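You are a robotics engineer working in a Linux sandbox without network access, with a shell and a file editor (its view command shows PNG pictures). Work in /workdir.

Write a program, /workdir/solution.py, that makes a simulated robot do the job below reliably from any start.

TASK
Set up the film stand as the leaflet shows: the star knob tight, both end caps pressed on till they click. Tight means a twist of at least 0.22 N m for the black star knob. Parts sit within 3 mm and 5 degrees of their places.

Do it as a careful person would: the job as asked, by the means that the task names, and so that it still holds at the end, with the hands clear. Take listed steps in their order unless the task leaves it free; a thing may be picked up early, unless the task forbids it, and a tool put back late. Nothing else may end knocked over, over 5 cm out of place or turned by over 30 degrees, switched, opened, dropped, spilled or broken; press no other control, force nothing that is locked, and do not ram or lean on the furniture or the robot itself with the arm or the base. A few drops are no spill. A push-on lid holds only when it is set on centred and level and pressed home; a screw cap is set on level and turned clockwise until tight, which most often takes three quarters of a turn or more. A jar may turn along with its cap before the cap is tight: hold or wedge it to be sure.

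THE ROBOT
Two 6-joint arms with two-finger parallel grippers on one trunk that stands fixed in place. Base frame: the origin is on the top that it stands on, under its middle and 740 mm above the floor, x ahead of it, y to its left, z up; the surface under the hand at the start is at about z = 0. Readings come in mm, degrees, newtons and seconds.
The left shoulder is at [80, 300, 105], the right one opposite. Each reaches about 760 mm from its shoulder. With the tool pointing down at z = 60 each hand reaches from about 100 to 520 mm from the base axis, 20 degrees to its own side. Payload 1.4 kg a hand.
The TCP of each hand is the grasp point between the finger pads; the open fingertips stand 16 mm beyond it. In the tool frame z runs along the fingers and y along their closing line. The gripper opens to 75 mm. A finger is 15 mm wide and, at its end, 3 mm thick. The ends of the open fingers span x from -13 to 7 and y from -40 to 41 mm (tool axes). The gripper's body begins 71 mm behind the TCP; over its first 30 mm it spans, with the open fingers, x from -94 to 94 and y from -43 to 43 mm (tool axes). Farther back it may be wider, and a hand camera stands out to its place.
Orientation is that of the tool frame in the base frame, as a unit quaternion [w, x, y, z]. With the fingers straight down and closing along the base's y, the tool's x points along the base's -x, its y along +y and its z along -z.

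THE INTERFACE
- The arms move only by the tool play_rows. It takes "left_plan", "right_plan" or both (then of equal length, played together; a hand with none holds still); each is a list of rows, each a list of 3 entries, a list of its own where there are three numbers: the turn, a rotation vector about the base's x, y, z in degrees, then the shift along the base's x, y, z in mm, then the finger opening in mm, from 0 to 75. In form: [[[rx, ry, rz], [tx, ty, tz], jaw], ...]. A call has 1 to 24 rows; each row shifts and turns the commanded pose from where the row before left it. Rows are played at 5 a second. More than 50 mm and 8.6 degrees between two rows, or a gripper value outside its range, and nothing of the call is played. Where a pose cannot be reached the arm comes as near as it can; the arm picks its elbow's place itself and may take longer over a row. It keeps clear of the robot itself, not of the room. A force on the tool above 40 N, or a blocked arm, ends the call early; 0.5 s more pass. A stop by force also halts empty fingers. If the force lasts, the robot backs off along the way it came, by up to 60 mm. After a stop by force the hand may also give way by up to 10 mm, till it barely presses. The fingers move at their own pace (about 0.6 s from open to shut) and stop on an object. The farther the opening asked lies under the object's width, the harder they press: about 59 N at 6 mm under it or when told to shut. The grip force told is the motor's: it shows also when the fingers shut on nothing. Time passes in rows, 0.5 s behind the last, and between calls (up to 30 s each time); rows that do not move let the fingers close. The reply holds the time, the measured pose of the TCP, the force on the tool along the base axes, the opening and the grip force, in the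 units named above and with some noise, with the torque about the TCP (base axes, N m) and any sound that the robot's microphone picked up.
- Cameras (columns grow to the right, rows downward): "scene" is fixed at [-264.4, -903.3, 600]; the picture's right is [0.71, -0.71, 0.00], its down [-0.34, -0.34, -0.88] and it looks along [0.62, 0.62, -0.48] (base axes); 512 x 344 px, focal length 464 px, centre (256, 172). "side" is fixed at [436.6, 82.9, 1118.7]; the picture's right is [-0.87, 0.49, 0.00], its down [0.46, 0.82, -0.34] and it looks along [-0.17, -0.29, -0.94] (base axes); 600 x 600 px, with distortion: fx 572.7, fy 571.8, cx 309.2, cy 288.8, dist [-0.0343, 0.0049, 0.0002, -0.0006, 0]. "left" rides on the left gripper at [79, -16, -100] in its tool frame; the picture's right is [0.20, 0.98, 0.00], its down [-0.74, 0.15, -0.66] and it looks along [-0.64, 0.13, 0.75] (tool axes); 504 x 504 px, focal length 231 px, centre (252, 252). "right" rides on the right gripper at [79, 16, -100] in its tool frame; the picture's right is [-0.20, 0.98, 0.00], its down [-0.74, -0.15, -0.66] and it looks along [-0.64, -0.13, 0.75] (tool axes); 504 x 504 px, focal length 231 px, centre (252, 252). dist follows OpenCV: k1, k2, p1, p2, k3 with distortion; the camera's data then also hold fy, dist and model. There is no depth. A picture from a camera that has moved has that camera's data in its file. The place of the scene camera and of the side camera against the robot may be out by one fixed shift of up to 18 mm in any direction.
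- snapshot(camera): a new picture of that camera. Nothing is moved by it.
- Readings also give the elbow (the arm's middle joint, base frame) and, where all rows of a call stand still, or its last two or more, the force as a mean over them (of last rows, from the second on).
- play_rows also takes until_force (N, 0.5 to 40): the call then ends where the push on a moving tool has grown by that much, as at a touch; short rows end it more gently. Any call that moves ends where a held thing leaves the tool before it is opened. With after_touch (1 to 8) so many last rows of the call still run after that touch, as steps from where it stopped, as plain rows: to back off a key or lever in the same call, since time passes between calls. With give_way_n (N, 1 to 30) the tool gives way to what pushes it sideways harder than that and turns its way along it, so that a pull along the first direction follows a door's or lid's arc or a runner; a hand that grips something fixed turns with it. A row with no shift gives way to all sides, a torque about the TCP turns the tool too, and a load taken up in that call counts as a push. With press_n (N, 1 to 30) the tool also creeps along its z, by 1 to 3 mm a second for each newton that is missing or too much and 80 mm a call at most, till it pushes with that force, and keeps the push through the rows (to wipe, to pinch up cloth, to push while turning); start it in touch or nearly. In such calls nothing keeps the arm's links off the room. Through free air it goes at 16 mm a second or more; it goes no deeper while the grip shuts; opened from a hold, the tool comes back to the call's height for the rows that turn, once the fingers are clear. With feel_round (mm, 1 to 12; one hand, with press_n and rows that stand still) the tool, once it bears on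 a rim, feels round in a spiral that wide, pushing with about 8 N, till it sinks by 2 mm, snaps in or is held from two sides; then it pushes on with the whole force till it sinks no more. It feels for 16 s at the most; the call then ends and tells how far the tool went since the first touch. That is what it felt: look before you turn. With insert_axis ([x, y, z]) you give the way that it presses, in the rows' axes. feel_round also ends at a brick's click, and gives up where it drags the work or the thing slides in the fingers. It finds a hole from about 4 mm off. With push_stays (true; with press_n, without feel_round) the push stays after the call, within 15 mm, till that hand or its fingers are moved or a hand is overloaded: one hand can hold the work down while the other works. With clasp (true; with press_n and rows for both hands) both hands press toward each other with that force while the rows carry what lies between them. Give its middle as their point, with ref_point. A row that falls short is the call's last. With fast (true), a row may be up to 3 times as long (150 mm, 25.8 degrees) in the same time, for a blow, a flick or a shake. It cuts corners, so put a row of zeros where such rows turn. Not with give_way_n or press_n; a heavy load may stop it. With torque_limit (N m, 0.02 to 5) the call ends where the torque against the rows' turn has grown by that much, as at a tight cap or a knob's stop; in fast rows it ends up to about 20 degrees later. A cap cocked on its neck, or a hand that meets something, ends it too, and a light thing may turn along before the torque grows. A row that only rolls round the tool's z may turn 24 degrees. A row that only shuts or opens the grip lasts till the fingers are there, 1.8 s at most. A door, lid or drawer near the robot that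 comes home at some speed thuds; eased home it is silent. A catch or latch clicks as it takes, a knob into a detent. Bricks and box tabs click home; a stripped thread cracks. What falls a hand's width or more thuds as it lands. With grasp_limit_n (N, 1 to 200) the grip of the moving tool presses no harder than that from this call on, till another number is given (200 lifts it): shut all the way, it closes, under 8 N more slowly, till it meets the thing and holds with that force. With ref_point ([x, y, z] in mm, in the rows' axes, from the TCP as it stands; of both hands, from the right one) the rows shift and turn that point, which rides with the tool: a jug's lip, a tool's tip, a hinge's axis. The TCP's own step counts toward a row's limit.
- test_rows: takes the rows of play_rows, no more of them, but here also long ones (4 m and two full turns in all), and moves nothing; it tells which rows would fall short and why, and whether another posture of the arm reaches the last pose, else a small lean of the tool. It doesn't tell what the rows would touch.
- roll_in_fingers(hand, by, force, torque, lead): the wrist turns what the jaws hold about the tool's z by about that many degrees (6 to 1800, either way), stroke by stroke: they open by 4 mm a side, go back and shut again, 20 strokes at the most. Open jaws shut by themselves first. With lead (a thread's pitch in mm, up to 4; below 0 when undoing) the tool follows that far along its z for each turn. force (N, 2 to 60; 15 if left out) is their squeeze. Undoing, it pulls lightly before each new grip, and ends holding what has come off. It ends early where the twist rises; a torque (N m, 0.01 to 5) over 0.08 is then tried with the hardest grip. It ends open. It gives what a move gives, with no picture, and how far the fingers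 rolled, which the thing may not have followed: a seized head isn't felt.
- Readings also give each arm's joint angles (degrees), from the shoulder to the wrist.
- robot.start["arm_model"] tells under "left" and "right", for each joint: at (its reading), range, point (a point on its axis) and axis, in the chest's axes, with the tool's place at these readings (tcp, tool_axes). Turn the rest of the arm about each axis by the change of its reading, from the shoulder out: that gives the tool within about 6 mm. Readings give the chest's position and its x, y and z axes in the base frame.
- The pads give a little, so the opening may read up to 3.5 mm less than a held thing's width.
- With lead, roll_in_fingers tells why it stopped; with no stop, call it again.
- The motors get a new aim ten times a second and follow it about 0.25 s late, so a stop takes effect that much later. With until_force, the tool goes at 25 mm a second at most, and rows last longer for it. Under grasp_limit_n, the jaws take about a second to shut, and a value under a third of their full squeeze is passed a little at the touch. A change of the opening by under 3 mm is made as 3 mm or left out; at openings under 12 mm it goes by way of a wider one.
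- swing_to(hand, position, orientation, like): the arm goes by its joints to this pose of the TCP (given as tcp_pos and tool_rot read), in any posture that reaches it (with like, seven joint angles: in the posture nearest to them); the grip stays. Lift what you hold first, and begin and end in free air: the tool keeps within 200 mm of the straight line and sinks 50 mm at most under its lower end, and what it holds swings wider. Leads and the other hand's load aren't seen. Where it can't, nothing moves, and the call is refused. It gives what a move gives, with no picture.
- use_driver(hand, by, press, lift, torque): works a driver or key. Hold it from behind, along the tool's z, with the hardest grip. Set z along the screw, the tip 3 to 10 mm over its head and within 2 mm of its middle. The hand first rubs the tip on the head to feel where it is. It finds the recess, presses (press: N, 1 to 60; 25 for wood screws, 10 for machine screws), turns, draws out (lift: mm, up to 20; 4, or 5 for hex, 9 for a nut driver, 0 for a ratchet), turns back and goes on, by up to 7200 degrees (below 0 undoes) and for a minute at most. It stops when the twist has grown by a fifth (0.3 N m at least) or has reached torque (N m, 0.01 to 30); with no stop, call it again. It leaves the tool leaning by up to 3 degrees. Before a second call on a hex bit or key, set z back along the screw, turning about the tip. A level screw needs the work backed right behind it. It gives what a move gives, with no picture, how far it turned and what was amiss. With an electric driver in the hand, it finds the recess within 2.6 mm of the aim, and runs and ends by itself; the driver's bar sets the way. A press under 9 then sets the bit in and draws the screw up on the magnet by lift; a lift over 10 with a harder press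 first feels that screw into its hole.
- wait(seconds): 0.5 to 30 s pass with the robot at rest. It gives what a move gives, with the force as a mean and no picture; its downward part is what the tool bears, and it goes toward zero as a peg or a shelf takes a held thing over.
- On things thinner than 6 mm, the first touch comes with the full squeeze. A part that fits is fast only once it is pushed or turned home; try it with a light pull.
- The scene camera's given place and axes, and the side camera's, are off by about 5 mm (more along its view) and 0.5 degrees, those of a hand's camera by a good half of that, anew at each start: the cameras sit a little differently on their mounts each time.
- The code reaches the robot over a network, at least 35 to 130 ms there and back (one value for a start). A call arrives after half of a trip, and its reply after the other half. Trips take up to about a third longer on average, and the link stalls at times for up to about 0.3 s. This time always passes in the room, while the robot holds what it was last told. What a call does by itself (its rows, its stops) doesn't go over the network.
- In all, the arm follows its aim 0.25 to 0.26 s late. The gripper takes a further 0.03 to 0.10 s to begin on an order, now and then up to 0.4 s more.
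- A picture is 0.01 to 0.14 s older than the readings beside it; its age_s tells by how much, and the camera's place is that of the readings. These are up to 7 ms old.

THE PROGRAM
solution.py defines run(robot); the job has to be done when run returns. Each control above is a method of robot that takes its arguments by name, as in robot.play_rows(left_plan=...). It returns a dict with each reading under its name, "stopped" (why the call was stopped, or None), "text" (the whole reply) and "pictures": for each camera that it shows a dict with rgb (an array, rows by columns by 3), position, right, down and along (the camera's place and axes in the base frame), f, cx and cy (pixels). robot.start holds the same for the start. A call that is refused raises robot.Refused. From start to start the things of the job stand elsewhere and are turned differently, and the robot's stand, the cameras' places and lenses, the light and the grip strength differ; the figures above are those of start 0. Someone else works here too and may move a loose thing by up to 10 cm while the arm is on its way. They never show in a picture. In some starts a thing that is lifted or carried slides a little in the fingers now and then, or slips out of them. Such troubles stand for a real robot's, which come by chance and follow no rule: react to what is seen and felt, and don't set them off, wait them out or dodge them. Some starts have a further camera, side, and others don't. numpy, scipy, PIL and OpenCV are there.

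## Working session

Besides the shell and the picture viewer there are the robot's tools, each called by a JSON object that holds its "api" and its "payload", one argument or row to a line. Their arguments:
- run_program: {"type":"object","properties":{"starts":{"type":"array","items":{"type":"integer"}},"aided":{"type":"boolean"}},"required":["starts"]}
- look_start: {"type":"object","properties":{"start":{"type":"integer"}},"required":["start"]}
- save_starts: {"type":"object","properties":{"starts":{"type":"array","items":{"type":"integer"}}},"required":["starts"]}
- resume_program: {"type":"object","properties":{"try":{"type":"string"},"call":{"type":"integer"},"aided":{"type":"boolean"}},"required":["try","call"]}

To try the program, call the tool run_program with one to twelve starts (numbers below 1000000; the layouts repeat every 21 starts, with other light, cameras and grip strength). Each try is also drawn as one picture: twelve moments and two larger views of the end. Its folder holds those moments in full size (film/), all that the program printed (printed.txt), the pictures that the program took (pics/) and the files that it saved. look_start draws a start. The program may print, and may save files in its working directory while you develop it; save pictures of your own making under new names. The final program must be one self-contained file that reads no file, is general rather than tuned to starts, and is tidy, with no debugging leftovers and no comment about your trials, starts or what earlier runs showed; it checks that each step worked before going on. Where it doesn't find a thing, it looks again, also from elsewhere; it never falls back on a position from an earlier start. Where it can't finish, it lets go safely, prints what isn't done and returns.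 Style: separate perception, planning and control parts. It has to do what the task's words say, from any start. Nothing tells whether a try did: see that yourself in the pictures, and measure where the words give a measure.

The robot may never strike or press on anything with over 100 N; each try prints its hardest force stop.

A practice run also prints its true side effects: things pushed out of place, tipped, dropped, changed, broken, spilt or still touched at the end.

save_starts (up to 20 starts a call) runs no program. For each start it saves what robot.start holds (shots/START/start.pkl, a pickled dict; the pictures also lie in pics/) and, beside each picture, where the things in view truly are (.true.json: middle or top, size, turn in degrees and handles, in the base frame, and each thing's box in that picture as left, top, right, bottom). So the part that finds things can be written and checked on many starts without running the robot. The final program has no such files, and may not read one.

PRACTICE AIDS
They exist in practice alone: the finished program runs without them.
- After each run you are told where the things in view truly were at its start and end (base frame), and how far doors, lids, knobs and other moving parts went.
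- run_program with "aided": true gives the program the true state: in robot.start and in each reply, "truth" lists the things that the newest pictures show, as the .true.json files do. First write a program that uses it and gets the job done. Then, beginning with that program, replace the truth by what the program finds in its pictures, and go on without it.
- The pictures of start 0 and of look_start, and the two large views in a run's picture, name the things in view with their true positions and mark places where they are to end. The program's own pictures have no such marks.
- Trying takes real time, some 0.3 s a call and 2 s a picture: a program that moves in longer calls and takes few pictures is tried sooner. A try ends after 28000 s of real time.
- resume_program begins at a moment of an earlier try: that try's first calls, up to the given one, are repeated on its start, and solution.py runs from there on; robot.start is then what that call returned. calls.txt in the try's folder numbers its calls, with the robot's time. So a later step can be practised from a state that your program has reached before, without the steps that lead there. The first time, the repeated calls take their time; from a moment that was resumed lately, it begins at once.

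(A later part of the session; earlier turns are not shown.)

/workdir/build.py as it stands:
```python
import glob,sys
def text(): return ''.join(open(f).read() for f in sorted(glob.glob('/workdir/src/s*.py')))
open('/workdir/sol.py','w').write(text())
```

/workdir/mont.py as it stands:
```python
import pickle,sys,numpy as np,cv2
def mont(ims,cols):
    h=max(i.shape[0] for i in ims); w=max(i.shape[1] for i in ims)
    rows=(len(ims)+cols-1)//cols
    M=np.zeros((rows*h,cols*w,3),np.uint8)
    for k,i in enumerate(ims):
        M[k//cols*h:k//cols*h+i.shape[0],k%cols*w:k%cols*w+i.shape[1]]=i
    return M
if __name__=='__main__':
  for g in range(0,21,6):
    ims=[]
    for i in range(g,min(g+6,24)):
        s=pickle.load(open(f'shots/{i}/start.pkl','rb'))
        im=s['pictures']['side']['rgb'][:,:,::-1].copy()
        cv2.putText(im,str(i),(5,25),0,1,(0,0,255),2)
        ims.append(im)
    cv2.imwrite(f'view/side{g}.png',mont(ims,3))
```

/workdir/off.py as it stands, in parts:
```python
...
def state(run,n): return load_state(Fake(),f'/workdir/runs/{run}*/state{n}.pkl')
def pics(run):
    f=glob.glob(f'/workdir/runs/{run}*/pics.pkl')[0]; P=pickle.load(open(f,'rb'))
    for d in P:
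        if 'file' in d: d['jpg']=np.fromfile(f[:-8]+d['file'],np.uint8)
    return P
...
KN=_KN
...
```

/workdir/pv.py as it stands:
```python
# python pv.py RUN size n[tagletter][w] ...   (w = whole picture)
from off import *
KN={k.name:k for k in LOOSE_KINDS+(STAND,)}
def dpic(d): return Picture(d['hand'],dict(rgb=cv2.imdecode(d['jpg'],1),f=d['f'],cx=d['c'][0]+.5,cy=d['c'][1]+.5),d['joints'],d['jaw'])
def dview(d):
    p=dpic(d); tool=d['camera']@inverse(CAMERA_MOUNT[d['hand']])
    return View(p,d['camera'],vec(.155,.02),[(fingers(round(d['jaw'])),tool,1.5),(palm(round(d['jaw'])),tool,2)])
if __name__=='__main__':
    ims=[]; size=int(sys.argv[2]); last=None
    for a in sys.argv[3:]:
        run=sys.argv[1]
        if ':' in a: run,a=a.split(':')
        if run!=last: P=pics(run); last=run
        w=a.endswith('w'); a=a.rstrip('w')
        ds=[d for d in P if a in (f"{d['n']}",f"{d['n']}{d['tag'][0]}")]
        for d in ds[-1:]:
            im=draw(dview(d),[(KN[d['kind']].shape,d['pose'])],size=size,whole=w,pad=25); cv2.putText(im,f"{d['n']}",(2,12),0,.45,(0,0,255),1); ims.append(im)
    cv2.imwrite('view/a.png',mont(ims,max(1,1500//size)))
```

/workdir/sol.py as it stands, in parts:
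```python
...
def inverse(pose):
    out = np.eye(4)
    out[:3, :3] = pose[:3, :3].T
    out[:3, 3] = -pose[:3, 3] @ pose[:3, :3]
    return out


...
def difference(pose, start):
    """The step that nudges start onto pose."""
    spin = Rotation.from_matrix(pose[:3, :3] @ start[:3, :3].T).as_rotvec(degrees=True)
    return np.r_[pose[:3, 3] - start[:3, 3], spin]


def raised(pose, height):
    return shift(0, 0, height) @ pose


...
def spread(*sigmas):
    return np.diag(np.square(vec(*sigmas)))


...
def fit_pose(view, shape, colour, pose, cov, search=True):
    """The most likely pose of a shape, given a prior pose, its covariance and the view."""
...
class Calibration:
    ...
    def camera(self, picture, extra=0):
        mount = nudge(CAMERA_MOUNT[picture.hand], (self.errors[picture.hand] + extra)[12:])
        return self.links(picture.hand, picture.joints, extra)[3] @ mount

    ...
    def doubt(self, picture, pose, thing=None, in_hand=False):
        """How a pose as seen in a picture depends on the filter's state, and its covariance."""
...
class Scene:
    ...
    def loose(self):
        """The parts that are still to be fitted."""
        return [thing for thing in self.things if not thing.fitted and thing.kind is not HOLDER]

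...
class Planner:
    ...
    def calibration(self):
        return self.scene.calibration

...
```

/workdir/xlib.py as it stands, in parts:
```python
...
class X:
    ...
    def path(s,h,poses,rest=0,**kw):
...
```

```bash
cd /workdir && for r in 051_start304 046_start160; do echo $r; grep -B12 -A8 "SETBACK the white guide" runs/$r/log.txt | grep -v "STATE\|obs film\|sunk" | cut -c1-170; done; python -W ignore pv.py 051_start303 375 373fw 378f 403ow 411ow 446ow 470ow 476l 488f
```

```text
051_start304
[297 625s] seat 0 black star knob s0.76 sh0.96 n82 [ 2.2  0.7 -1.7]
[297 625s] seat 14.0 black star knob s0.77 sh0.96 n81 [ 1.9  0.5 -1.3]
[297 625s] PLAN white guide roller [ 645.27 -408.57    0.  ] right tilt 32 cost 9.9 lift 107/107 back 45 skew 0 from 0deg/tool 32
[299 638s] obs white guide roller s0.73 sh1.00 [ 649.6 -407.6    0.4] [ 649.5 -407.6    0.3]
[301 640s] obs white guide roller s0.75 sh1.00 [ 648.4 -406.7    1.4] [ 648.1 -407.     1.1]
[302 642s]    r 6 [ 14.8  -2.5 -16.3] {'until_force': 12} [640.3, -408.7, 65.2] F [-7.4, 1.1, -2.2] M [-0.04, -0.04, -0.02] w 38.7 []
[303 643s] grip 20.6
[305 645s] load white guide roller s0.79 sh0.63 shift [-0.5  0.1 -1.7 -0.4  1.9  0.3] at [  15.73 -296.06   48.05]
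[307 648s] load white guide roller s0.76 sh0.65 shift [-0.4 -0.  -2.4  0.   0.7 -0. ] at [   5.26 -102.69  121.49]
[309 650s] load white guide roller s0.81 sh0.61 shift [ 1.5  0.1 -4.9 -0.5 10.5  0.3] at [-24.53 -29.3  122.66]
[309 650s] SETBACK the white guide roller does not sit well in the fingers
[310 650s] load white guide roller s0.81 sh0.61 shift [ 0. -0. -0. -0.  0. -0.] at [-24.57 -29.28 122.67]
[312 659s] load white guide roller s0.84 sh0.61 shift [ 0.4  0.1 -0.3 -0.1 -0.1  0.1] at [ 23.79 230.86  30.7 ]
[314 661s]    r 4 [ -0.8  -0.8 -10.2] {'until_force': 8} [216.5, -11.2, 72.7] F [-1.0, -1.0, 4.5] M [-0.1, 0.06, -0.01] w 20.6 []
[316 664s] PLAN white guide roller [232.91 -15.61   0.  ] right tilt 8 cost 2.4 lift 107/107 back 0 skew 0 from 0deg/tool 8
[318 668s] obs white guide roller s0.96 sh1.00 [232.9 -12.   -0.3] [232.9 -12.1  -0.3]
[320 670s] obs white guide roller s0.89 sh1.00 [232.9 -11.4  -0.6] [233.  -11.7  -0.6]
[321 672s]    r 5 [ -0.5   2.1 -18.9] {'until_force': 12} [223.1, 3.2, 65.0] F [0.6, -0.5, 0.8] M [-0.03, 0.04, -0.01] w 38.7 []
046_start160
[262 515s] seat 0 black star knob s0.78 sh0.99 n89 [ 0.5  0.7 -0.5]
[262 515s] seat 14.0 black star knob s0.78 sh0.99 n90 [0.2 0.5 0.1]
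[262 515s] PLAN white guide roller [ 350.36 -157.08    0.  ] left tilt 32 cost 5.3 lift 107/107 back 0 skew 0 from 0deg/tool 32
[264 521s] obs white guide roller s0.77 sh1.00 [ 351.2 -159.7    0.6] [ 351.2 -159.6    0.4]
[266 523s] obs white guide roller s0.82 sh1.00 [ 349.5 -160.2    1.6] [ 350.2 -159.7    0.9]
[267 524s]    l 5 [ -1.4   0.5 -16. ] {'until_force': 12} [350.3, -154.8, 60.1] F [1.2, -1.6, 0.8] M [0.01, 0.04, -0.02] w 38.8 []
[268 526s] grip 20.4
[270 527s] load white guide roller s0.76 sh0.61 shift [-0.5  0.3 -0.6 -0.  -0.   0.1] at [ -20.79 -406.55   57.4 ]
[272 532s] load white guide roller s0.82 sh0.60 shift [-0.5  0.4 -0.6 -0.   1.5  0.1] at [  -7.81 -101.8   137.8 ]
[274 534s] load white guide roller s0.79 sh0.57 shift [ 1.4  0.2 -3.3  0.3  9.2 -0.3] at [-24.63 -31.89 122.73]
[274 534s] SETBACK the white guide roller does not sit well in the fingers
[275 534s] load white guide roller s0.77 sh0.57 shift [ 0.  0. -0.  0.  0. -0.] at [-24.68 -31.87 122.74]
[277 539s] load white guide roller s0.92 sh0.58 shift [-0.6  0.   0.8  0.1 -0.1 -0.1] at [-142.5  -244.18   32.79]
[279 542s]    l 4 [ -0.3  -0.2 -11. ] {'until_force': 8} [230.6, 6.6, 53.1] F [0.5, 0.4, 5.6] M [0.1, 0.05, 0.0] w 20.4 []
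[281 545s] PLAN white guide roller [232.62  -5.63   0.  ] left tilt 16 cost 2.8 lift 107/107 back 0 skew 0 from 0deg/tool 16
[283 548s] obs white guide roller s0.95 sh1.00 [234.4  -5.9  -0.2] [234.4  -5.6  -0.3]
[285 550s] obs white guide roller s0.89 sh1.00 [233.9  -6.8  -0.5] [234.2  -6.2  -0.6]
[286 552s]    l 5 [  0.7  -1.6 -19.8] {'until_force': 12} [236.2, -0.8, 57.5] F [0.2, -0.9, 0.7] M [0.04, 0.01, -0.03] w 38.4 []
```

View /workdir/view/a.png

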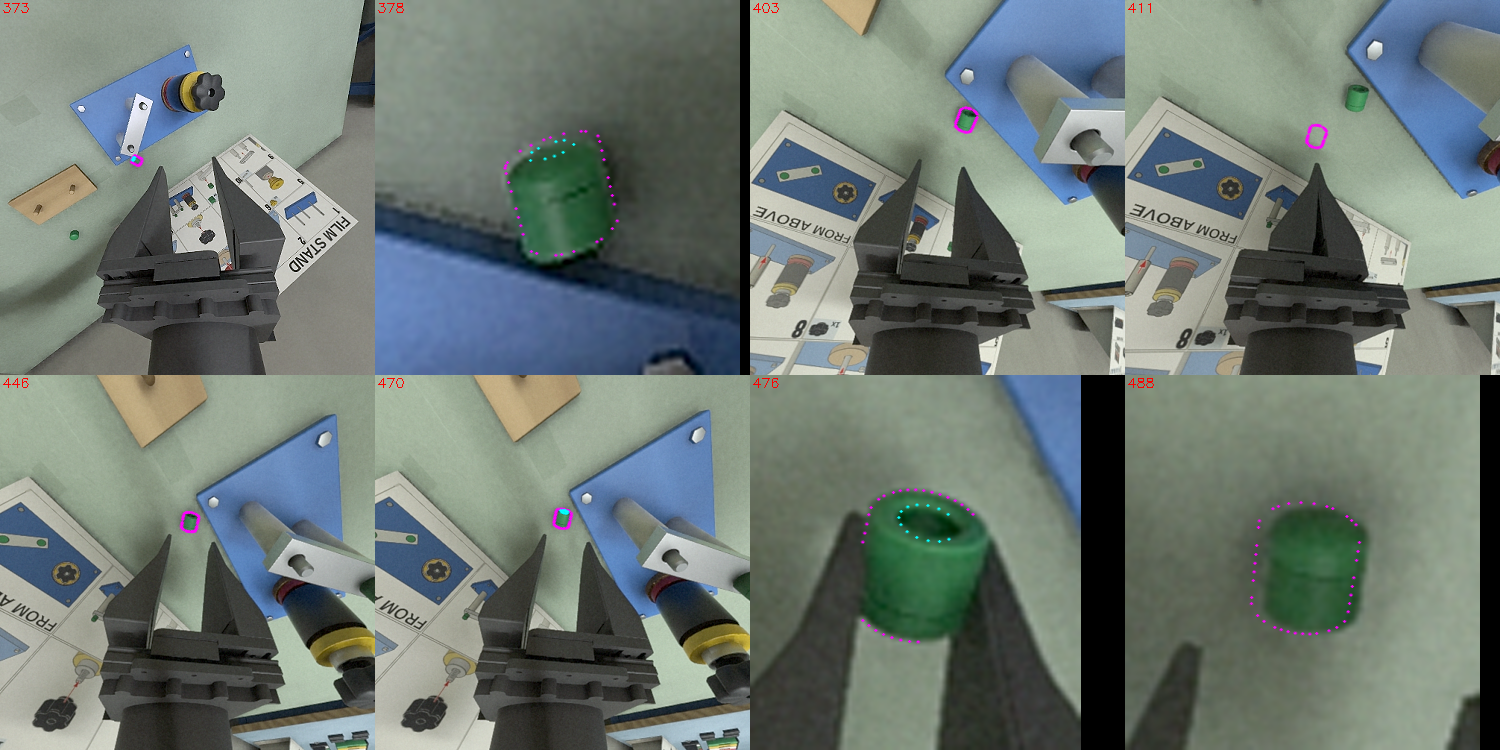

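```bash
cd /workdir && for f in runs/04[5-6]*/log.txt runs/051*/log.txt; do awk -v f=$f '/PLAN/{p=0} /PLAN white.*tilt (24|32)/ && !/PARK/{p=1; n=0; print f, $0} p&&/load white/{n++; if(n<=4) print "    ", $0}' $f; done | cut -c1-150 | sed 's/white guide roller//' | head -70; python -W ignore pv.py 051_start304 375 305l 307l 309l 309lw 046_start160:270l 046_start160:272l 046_start160:274l 046_start160:274lw
```

```text
runs/045_start157/log.txt [363 723s] PLAN  [ 641.81 -408.83    0.  ] right tilt 32 cost 10.0 lift 107/107 back 45 skew 0 from 0deg/t
     [371 734s] load  s0.83 sh0.63 shift [-0.2  0.1 -1.9  0.1 -0.5 -0. ] at [  17.76 -297.19   48.23]
     [373 736s] load  s0.77 sh0.60 shift [-0.1 -0.  -1.8 -0.1  0.9  0.1] at [   6.73 -101.5   120.14]
     [375 738s] load  s0.85 sh0.59 shift [ 2.   0.  -4.5 -0.5 10.6  0.3] at [-20.97 -32.69 124.7 ]
     [376 738s] load  s0.87 sh0.57 shift [ 0.2  0.1 -0.2 -0.1  0.   0.1] at [-21.24 -32.52 124.75]
runs/045_start157/log.txt [418 805s] PLAN  [373.05  97.03   0.  ] right tilt 24 cost 3.6 lift 107/107 back 0 skew 0 from 0deg/tool 2
     [427 819s] load  s0.81 sh0.60 shift [-1.   0.5 -0.9 -0.2 -0.4  0.2] at [218.87 208.09  51.59]
     [429 823s] load  s0.80 sh0.59 shift [-1.2  0.3 -0.6 -0.3 -0.3  0.2] at [ 67.66 -15.21 123.84]
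     [431 825s] load  s0.79 sh0.59 shift [-1.   0.4 -0.9 -0.2 -0.8  0.2] at [ 20.7  -75.61 120.19]
     [431 825s] load  s0.76 sh0.57 shift [-0.   0.1 -0.1 -0.1  0.   0.1] at [ 20.47 -75.61 120.14]
runs/046_start160/log.txt [262 515s] PLAN  [ 350.36 -157.08    0.  ] left tilt 32 cost 5.3 lift 107/107 back 0 skew 0 from 0deg/tool
     [270 527s] load  s0.76 sh0.61 shift [-0.5  0.3 -0.6 -0.  -0.   0.1] at [ -20.79 -406.55   57.4 ]
     [272 532s] load  s0.82 sh0.60 shift [-0.5  0.4 -0.6 -0.   1.5  0.1] at [  -7.81 -101.8   137.8 ]
     [274 534s] load  s0.79 sh0.57 shift [ 1.4  0.2 -3.3  0.3  9.2 -0.3] at [-24.63 -31.89 122.73]
     [275 534s] load  s0.77 sh0.57 shift [ 0.  0. -0.  0.  0. -0.] at [-24.68 -31.87 122.74]
runs/046_start165/log.txt [279 529s] PLAN  [486.48 -16.31   0.  ] left tilt 24 cost 4.4 lift 107/107 back 0 skew 0 from 0deg/tool 24
     [287 541s] load  s0.81 sh0.60 shift [-0.7 -0.1 -1.3  0.1 -0.3 -0. ] at [ 117.58 -261.68   54.94]
     [289 544s] load  s0.80 sh0.59 shift [-0.6 -0.  -1.1 -0.4  0.7  0.2] at [  68.35 -139.41  111.94]
     [291 546s] load  s0.67 sh0.57 shift [-0.5  0.  -1.4 -0.1  0.   0.1] at [ 22.04 -73.21 120.08]
     [291 546s] load  s0.77 sh0.58 shift [-0.   0.  -0.  -0.3  0.2  0.1] at [ 21.89 -73.37 120.03]
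runs/051_start304/log.txt [297 625s] PLAN  [ 645.27 -408.57    0.  ] right tilt 32 cost 9.9 lift 107/107 back 45 skew 0 from 0deg/to
     [305 645s] load  s0.79 sh0.63 shift [-0.5  0.1 -1.7 -0.4  1.9  0.3] at [  15.73 -296.06   48.05]
     [307 648s] load  s0.76 sh0.65 shift [-0.4 -0.  -2.4  0.   0.7 -0. ] at [   5.26 -102.69  121.49]
     [309 650s] load  s0.81 sh0.61 shift [ 1.5  0.1 -4.9 -0.5 10.5  0.3] at [-24.53 -29.3  122.66]
     [310 650s] load  s0.81 sh0.61 shift [ 0. -0. -0. -0.  0. -0.] at [-24.57 -29.28 122.67]
runs/051_start304/log.txt [353 720s] PLAN  [373.36  99.34   0.  ] right tilt 24 cost 3.7 lift 107/107 back 0 skew 0 from 0deg/tool 2
     [362 734s] load  s0.88 sh0.57 shift [-1.6  0.4 -0.9  0.1  0.5  0. ] at [221.92 213.24  53.94]
     [364 738s] load  s0.81 sh0.55 shift [-1.5  0.2 -0.8 -0.1  0.8  0.1] at [ 70.07 -17.61 127.84]
     [366 740s] load  s0.80 sh0.57 shift [-1.6  0.2 -0.8  0.   0.7  0. ] at [ 19.68 -76.96 123.67]
     [366 740s] load  s0.79 sh0.57 shift [-0.   0.1 -0.1 -0.1  0.2  0. ] at [ 19.36 -77.05 123.54]
runs/051_start307/log.txt [280 561s] PLAN  [ 348.58 -156.55    0.  ] left tilt 32 cost 5.3 lift 107/107 back 0 skew 0 from 0deg/tool
     [288 574s] load  s0.79 sh0.60 shift [-0.6  0.3 -0.5 -0.1  0.1  0.1] at [ -18.6  -405.89   54.29]
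     [290 578s] load  s0.85 sh0.58 shift [ 1.2  0.1 -3.2  0.5  8.8 -0.4] at [ -11.93 -100.72  138.18]
     [292 580s] load  s0.66 sh0.61 shift [-0.8  0.2 -0.4 -0.2  0.5  0.2] at [-22.57 -27.62 121.94]
     [292 580s] load  s0.67 sh0.61 shift [-0.   0.1 -0.1 -0.1  0.   0.1] at [-22.69 -27.58 121.85]
```

View /workdir/view/a.png

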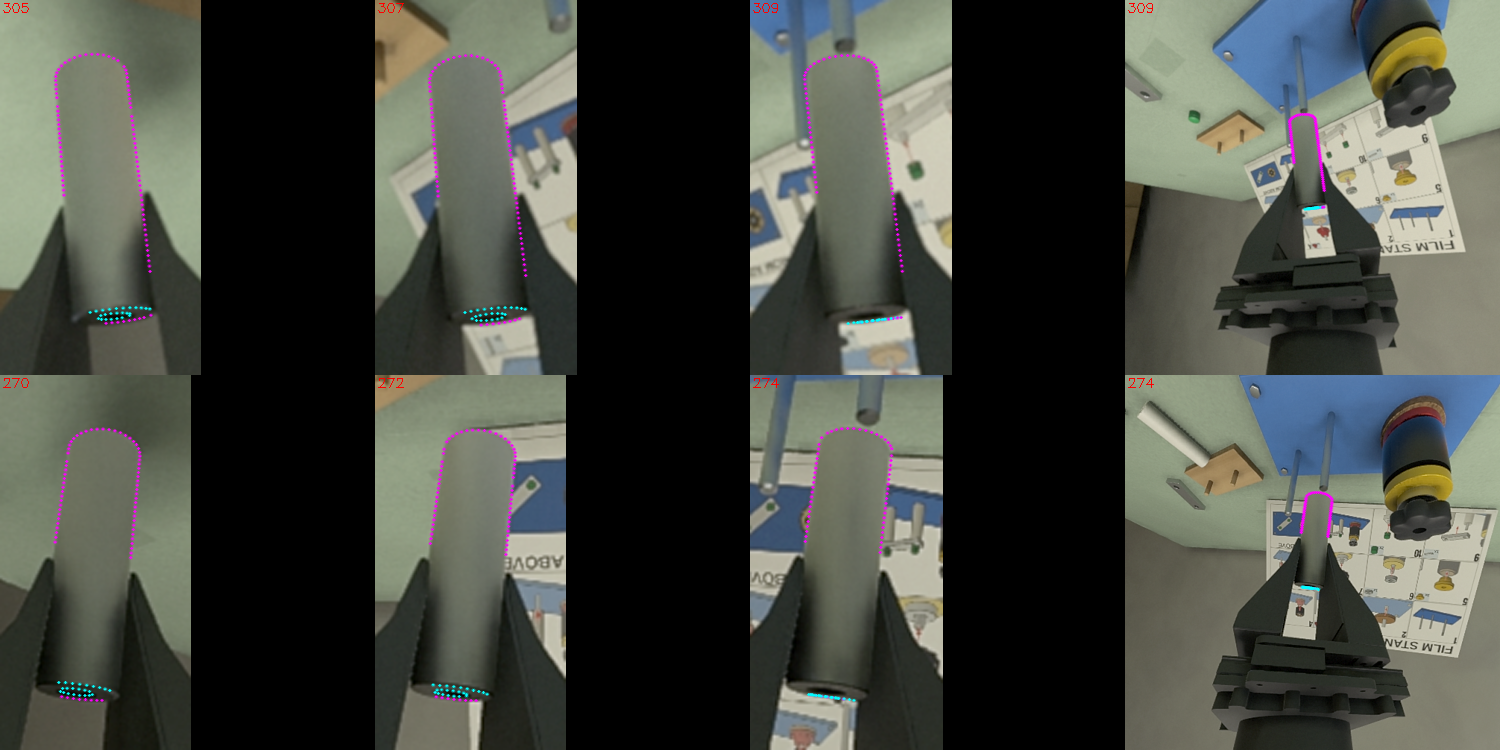

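```bash
cd /workdir && cat > t60.py <<'EOF'
from off import *
from pv import dpic
import os
runs=sorted(os.path.basename(d) for d in glob.glob('runs/04[56]_*')+glob.glob('runs/051_*') if os.path.exists(d+'/pics.pkl'))
part=int(sys.argv[1]); out=[]
for run in runs[part::2]:
    P=pics(run); sts=sorted(int(f.split('state')[-1][:-4]) for f in glob.glob(f'runs/{run}/state*.pkl'))
    prev=None; lastn=-1
    for d in P:
        if d['tag']!='load':
            if d['kind']!='film stand': prev=None
            continue
        if d['n']==lastn: continue
        lastn=d['n']; kind=KN[d['kind']]
        import contextlib
        J,_=state(run,max([s for s in sts if s<=d['n']])); S=J.scene; p=dpic(d)
        tool=S.calibration.tool(p.hand,p.joints); cam=S.calibration.camera(p)
        seen=inverse(tool)@cam@inverse(d['camera'])@d['pose']
        if prev is not None:
            view=S.view(p); pose=prev
            axes=block_diag(tool[:3,:3],tool[:3,:3]); doubt=S.calibration.doubt(p,tool@pose,in_hand=True)[1]
            firm=spread(1.5,.3,1.5,.4,1.5,.4); loose=spread(5,.5,5,1,8,6 if kind.symmetry else 1)
            f=fit_pose(view,kind.shape,kind.colour,tool@pose,axes@firm@axes.T+doubt)
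            l=max([fit_pose(view,kind.shape,kind.colour,raised(tool@pose,-s),axes@loose@axes.T+doubt) for s in np.arange(0,.6*kind.height,12)],key=lambda f:f.support)
            st=difference(inverse(tool)@l.pose,inverse(tool)@f.pose)
            if l.support-f.support>0.06 or f.support<0.6: print(run,d['n'],kind.name,f'firm {f.support:.2f} n{f.count} loose {l.support:.2f} n{l.count}',st.round(1),flush=True)
            out.append(f.support)
        else: prev=seen
print(len(out),np.percentile(out,[1,2,5,50]))
EOF
(python -W ignore t60.py 0 > o1 &  python -W ignore t60.py 1 > o2; wait); cat o1 o2 | sort | cut -c1-150
```

```text
045_start149 320 white guide roller firm 0.73 n79 loose 0.80 n83 [-0.5  0.3  1.9  0.5  2.   0. ]
045_start149 62 white guide roller firm 0.74 n88 loose 0.82 n89 [-0.9  0.3  2.5  0.2  0.9  0.1]
045_start150 152 steel pressure ring firm 0.70 n108 loose 0.77 n111 [ 0.5  0.1 -0.8  0.2  1.3 -0. ]
045_start151 266 white guide roller firm 0.70 n99 loose 0.78 n96 [-0.2  0.1  0.3 -0.3 -0.8  0.1]
045_start151 268 white guide roller firm 0.73 n97 loose 0.82 n97 [-1.1  0.4  4.2  0.6  2.5 -0.1]
045_start151 289 white guide roller firm 0.75 n102 loose 0.82 n99 [-1.   0.3  3.7  0.4  2.1 -0. ]
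045_start152 118 black film roll firm 0.58 n122 loose 0.59 n122 [ 0.  -0.1  0.1  0.3  0.1  0. ]
045_start152 155 yellow core plug firm 0.64 n151 loose 0.70 n150 [-0.3  0.1  0.4  0.  -1.1  0.1]
045_start152 157 yellow core plug firm 0.64 n152 loose 0.72 n151 [-0.2  0.   0.4 -0.  -1.2  0.1]
045_start154 150 steel pressure ring firm 0.68 n111 loose 0.77 n113 [ 0.1 -0.  -0.2 -0.5  0.3  0.2]
045_start156 165 steel pressure ring firm 0.66 n107 loose 0.73 n106 [-0.3  0.1  0.3 -1.1  0.   0.2]
045_start156 419 white guide roller firm 0.69 n87 loose 0.79 n85 [-1.1  0.3  3.1  0.2  1.3  0. ]
045_start156 421 white guide roller firm 0.74 n86 loose 0.83 n88 [-1.2  0.3  3.   0.3  1.2  0.1]
045_start157 376 white guide roller firm 0.73 n100 loose 0.85 n95 [ 1.2  0.1 -0.7 -0.6  8.8  0.4]
045_start157 433 white guide roller firm 0.71 n95 loose 0.80 n98 [ 0.   0.1  0.2 -0.4  0.7  0.3]
046_start158 283 white guide roller firm 0.80 n84 loose 0.94 n83 [ 0.6 -0.2 -1.8 -0.1 -1.9 -0. ]
046_start158 348 green end cap firm 0.83 n18 loose 0.94 n18 [-0.2  0.   0.4  0.  -0.2 -0. ]
046_start159 285 white guide roller firm 0.76 n92 loose 0.83 n87 [-0.5  0.1  1.4  0.3  1.1 -0. ]
046_start160 272 white guide roller firm 0.82 n98 loose 0.89 n93 [ 2.1 -0.2 -2.5  0.5  9.2 -0.5]
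046_start160 348 tie bar firm 0.65 n159 loose 0.78 n163 [ 5.6  0.1 -3.1  0.9 -2.9 -0.7]
046_start160 410 green end cap firm 0.85 n20 loose 0.95 n21 [-0.5  0.2  0.7  0.1  0.7 -0. ]
046_start161 169 steel pressure ring firm 0.70 n103 loose 0.79 n104 [ 0.1 -0.  -0.1 -1.1  0.7  0.2]
046_start161 171 steel pressure ring firm 0.75 n103 loose 0.88 n107 [ 0.6  0.2 -0.9 -0.3  0.7  0.1]
046_start163 194 black star knob firm 0.74 n62 loose 0.80 n61 [-0.8  0.3  0.8 -0.6 -0.8 -0.3]
046_start163 198 black star knob firm 0.71 n63 loose 0.79 n61 [-0.3  0.1  0.3 -0.4 -0.2 -0.4]
046_start164 291 white guide roller firm 0.75 n89 loose 0.82 n87 [-1.5 -0.1  4.2 -1.4  1.7  0.2]
046_start164 63 white guide roller firm 0.78 n83 loose 0.85 n84 [ 0.4  0.1 -1.4 -0.1 -1.5  0.1]
046_start166 62 white guide roller firm 0.62 n90 loose 0.68 n85 [-4.3 -0.3  2.7  0.7 -1.5 -0.1]
051_start300 308 tie bar firm 0.74 n160 loose 0.82 n159 [-0.5 -0.   0.8 -1.2 -0.5 -0.1]
051_start301 158 steel pressure ring firm 0.72 n114 loose 0.81 n114 [-0.1  0.1  0.2 -1.3  0.   0.2]
051_start301 333 tie bar firm 0.61 n153 loose 0.69 n153 [-0.6  0.7  0.4 -1.8 -0.3 -0.6]
051_start302 177 steel pressure ring firm 0.66 n104 loose 0.78 n101 [ 1.1 -0.1 -1.5 -0.4  2.1  0.1]
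051_start302 356 tie bar firm 0.70 n154 loose 0.83 n154 [ 0.4  0.1  0.1 -0.4 -0.9 -0. ]
051_start303 500 green end cap firm 0.88 n26 loose 1.00 n22 [-0.6 -0.6  5.3  0.1  9.2  0. ]
051_start304 307 white guide roller firm 0.74 n101 loose 0.83 n94 [ 1.5  0.6 -2.3 -0.8  6.2  0.9]
051_start304 349 white guide roller firm 0.68 n101 loose 0.85 n129 [-1.1  0.1  0.1 -0.4 -7.   0.3]
051_start304 366 white guide roller firm 0.80 n92 loose 0.88 n82 [ 3.   0.7 -2.6 -2.2 15.   1.9]
051_start304 368 white guide roller firm 0.66 n92 loose 0.73 n91 [ 0.  -0.1  0.1  0.3  0.6 -0.2]
051_start304 389 tie bar firm 0.61 n157 loose 0.71 n155 [-0.9  0.1  1.5 -1.3 -0.8  0.2]
051_start307 290 white guide roller firm 0.77 n100 loose 0.86 n92 [ 2.  -0.2 -2.8  0.5  8.3 -0.4]
051_start308 365 tie bar firm 0.68 n131 loose 0.76 n132 [ 1.5  0.2 -2.1  2.1  0.2 -0.9]
051_start309 360 white guide roller firm 0.73 n98 loose 0.80 n95 [-0.9  0.4  3.   0.2  1.3 -0. ]
051_start311 294 white guide roller firm 0.79 n89 loose 0.85 n88 [-0.2 -0.   0.4 -0.2  0.1 -0. ]
538 [0.64 0.66 0.7  0.84]
557 [0.64 0.66 0.69 0.84]
```

```bash
cd /workdir; wc -l src/*; grep -n "fits\[0\]" src/s4_scene.py
```

```text
   172 src/s1_geometry.py
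   323 src/s2_models.py
   255 src/s3_vision.py
   422 src/s4_scene.py
   511 src/s5_planning.py
   136 src/s6_control.py
   491 src/s7_task.py
  2310 total
192:        fit = max(fits, key=lambda fit: fit.support + 0.1 * (fit is fits[0]))
```

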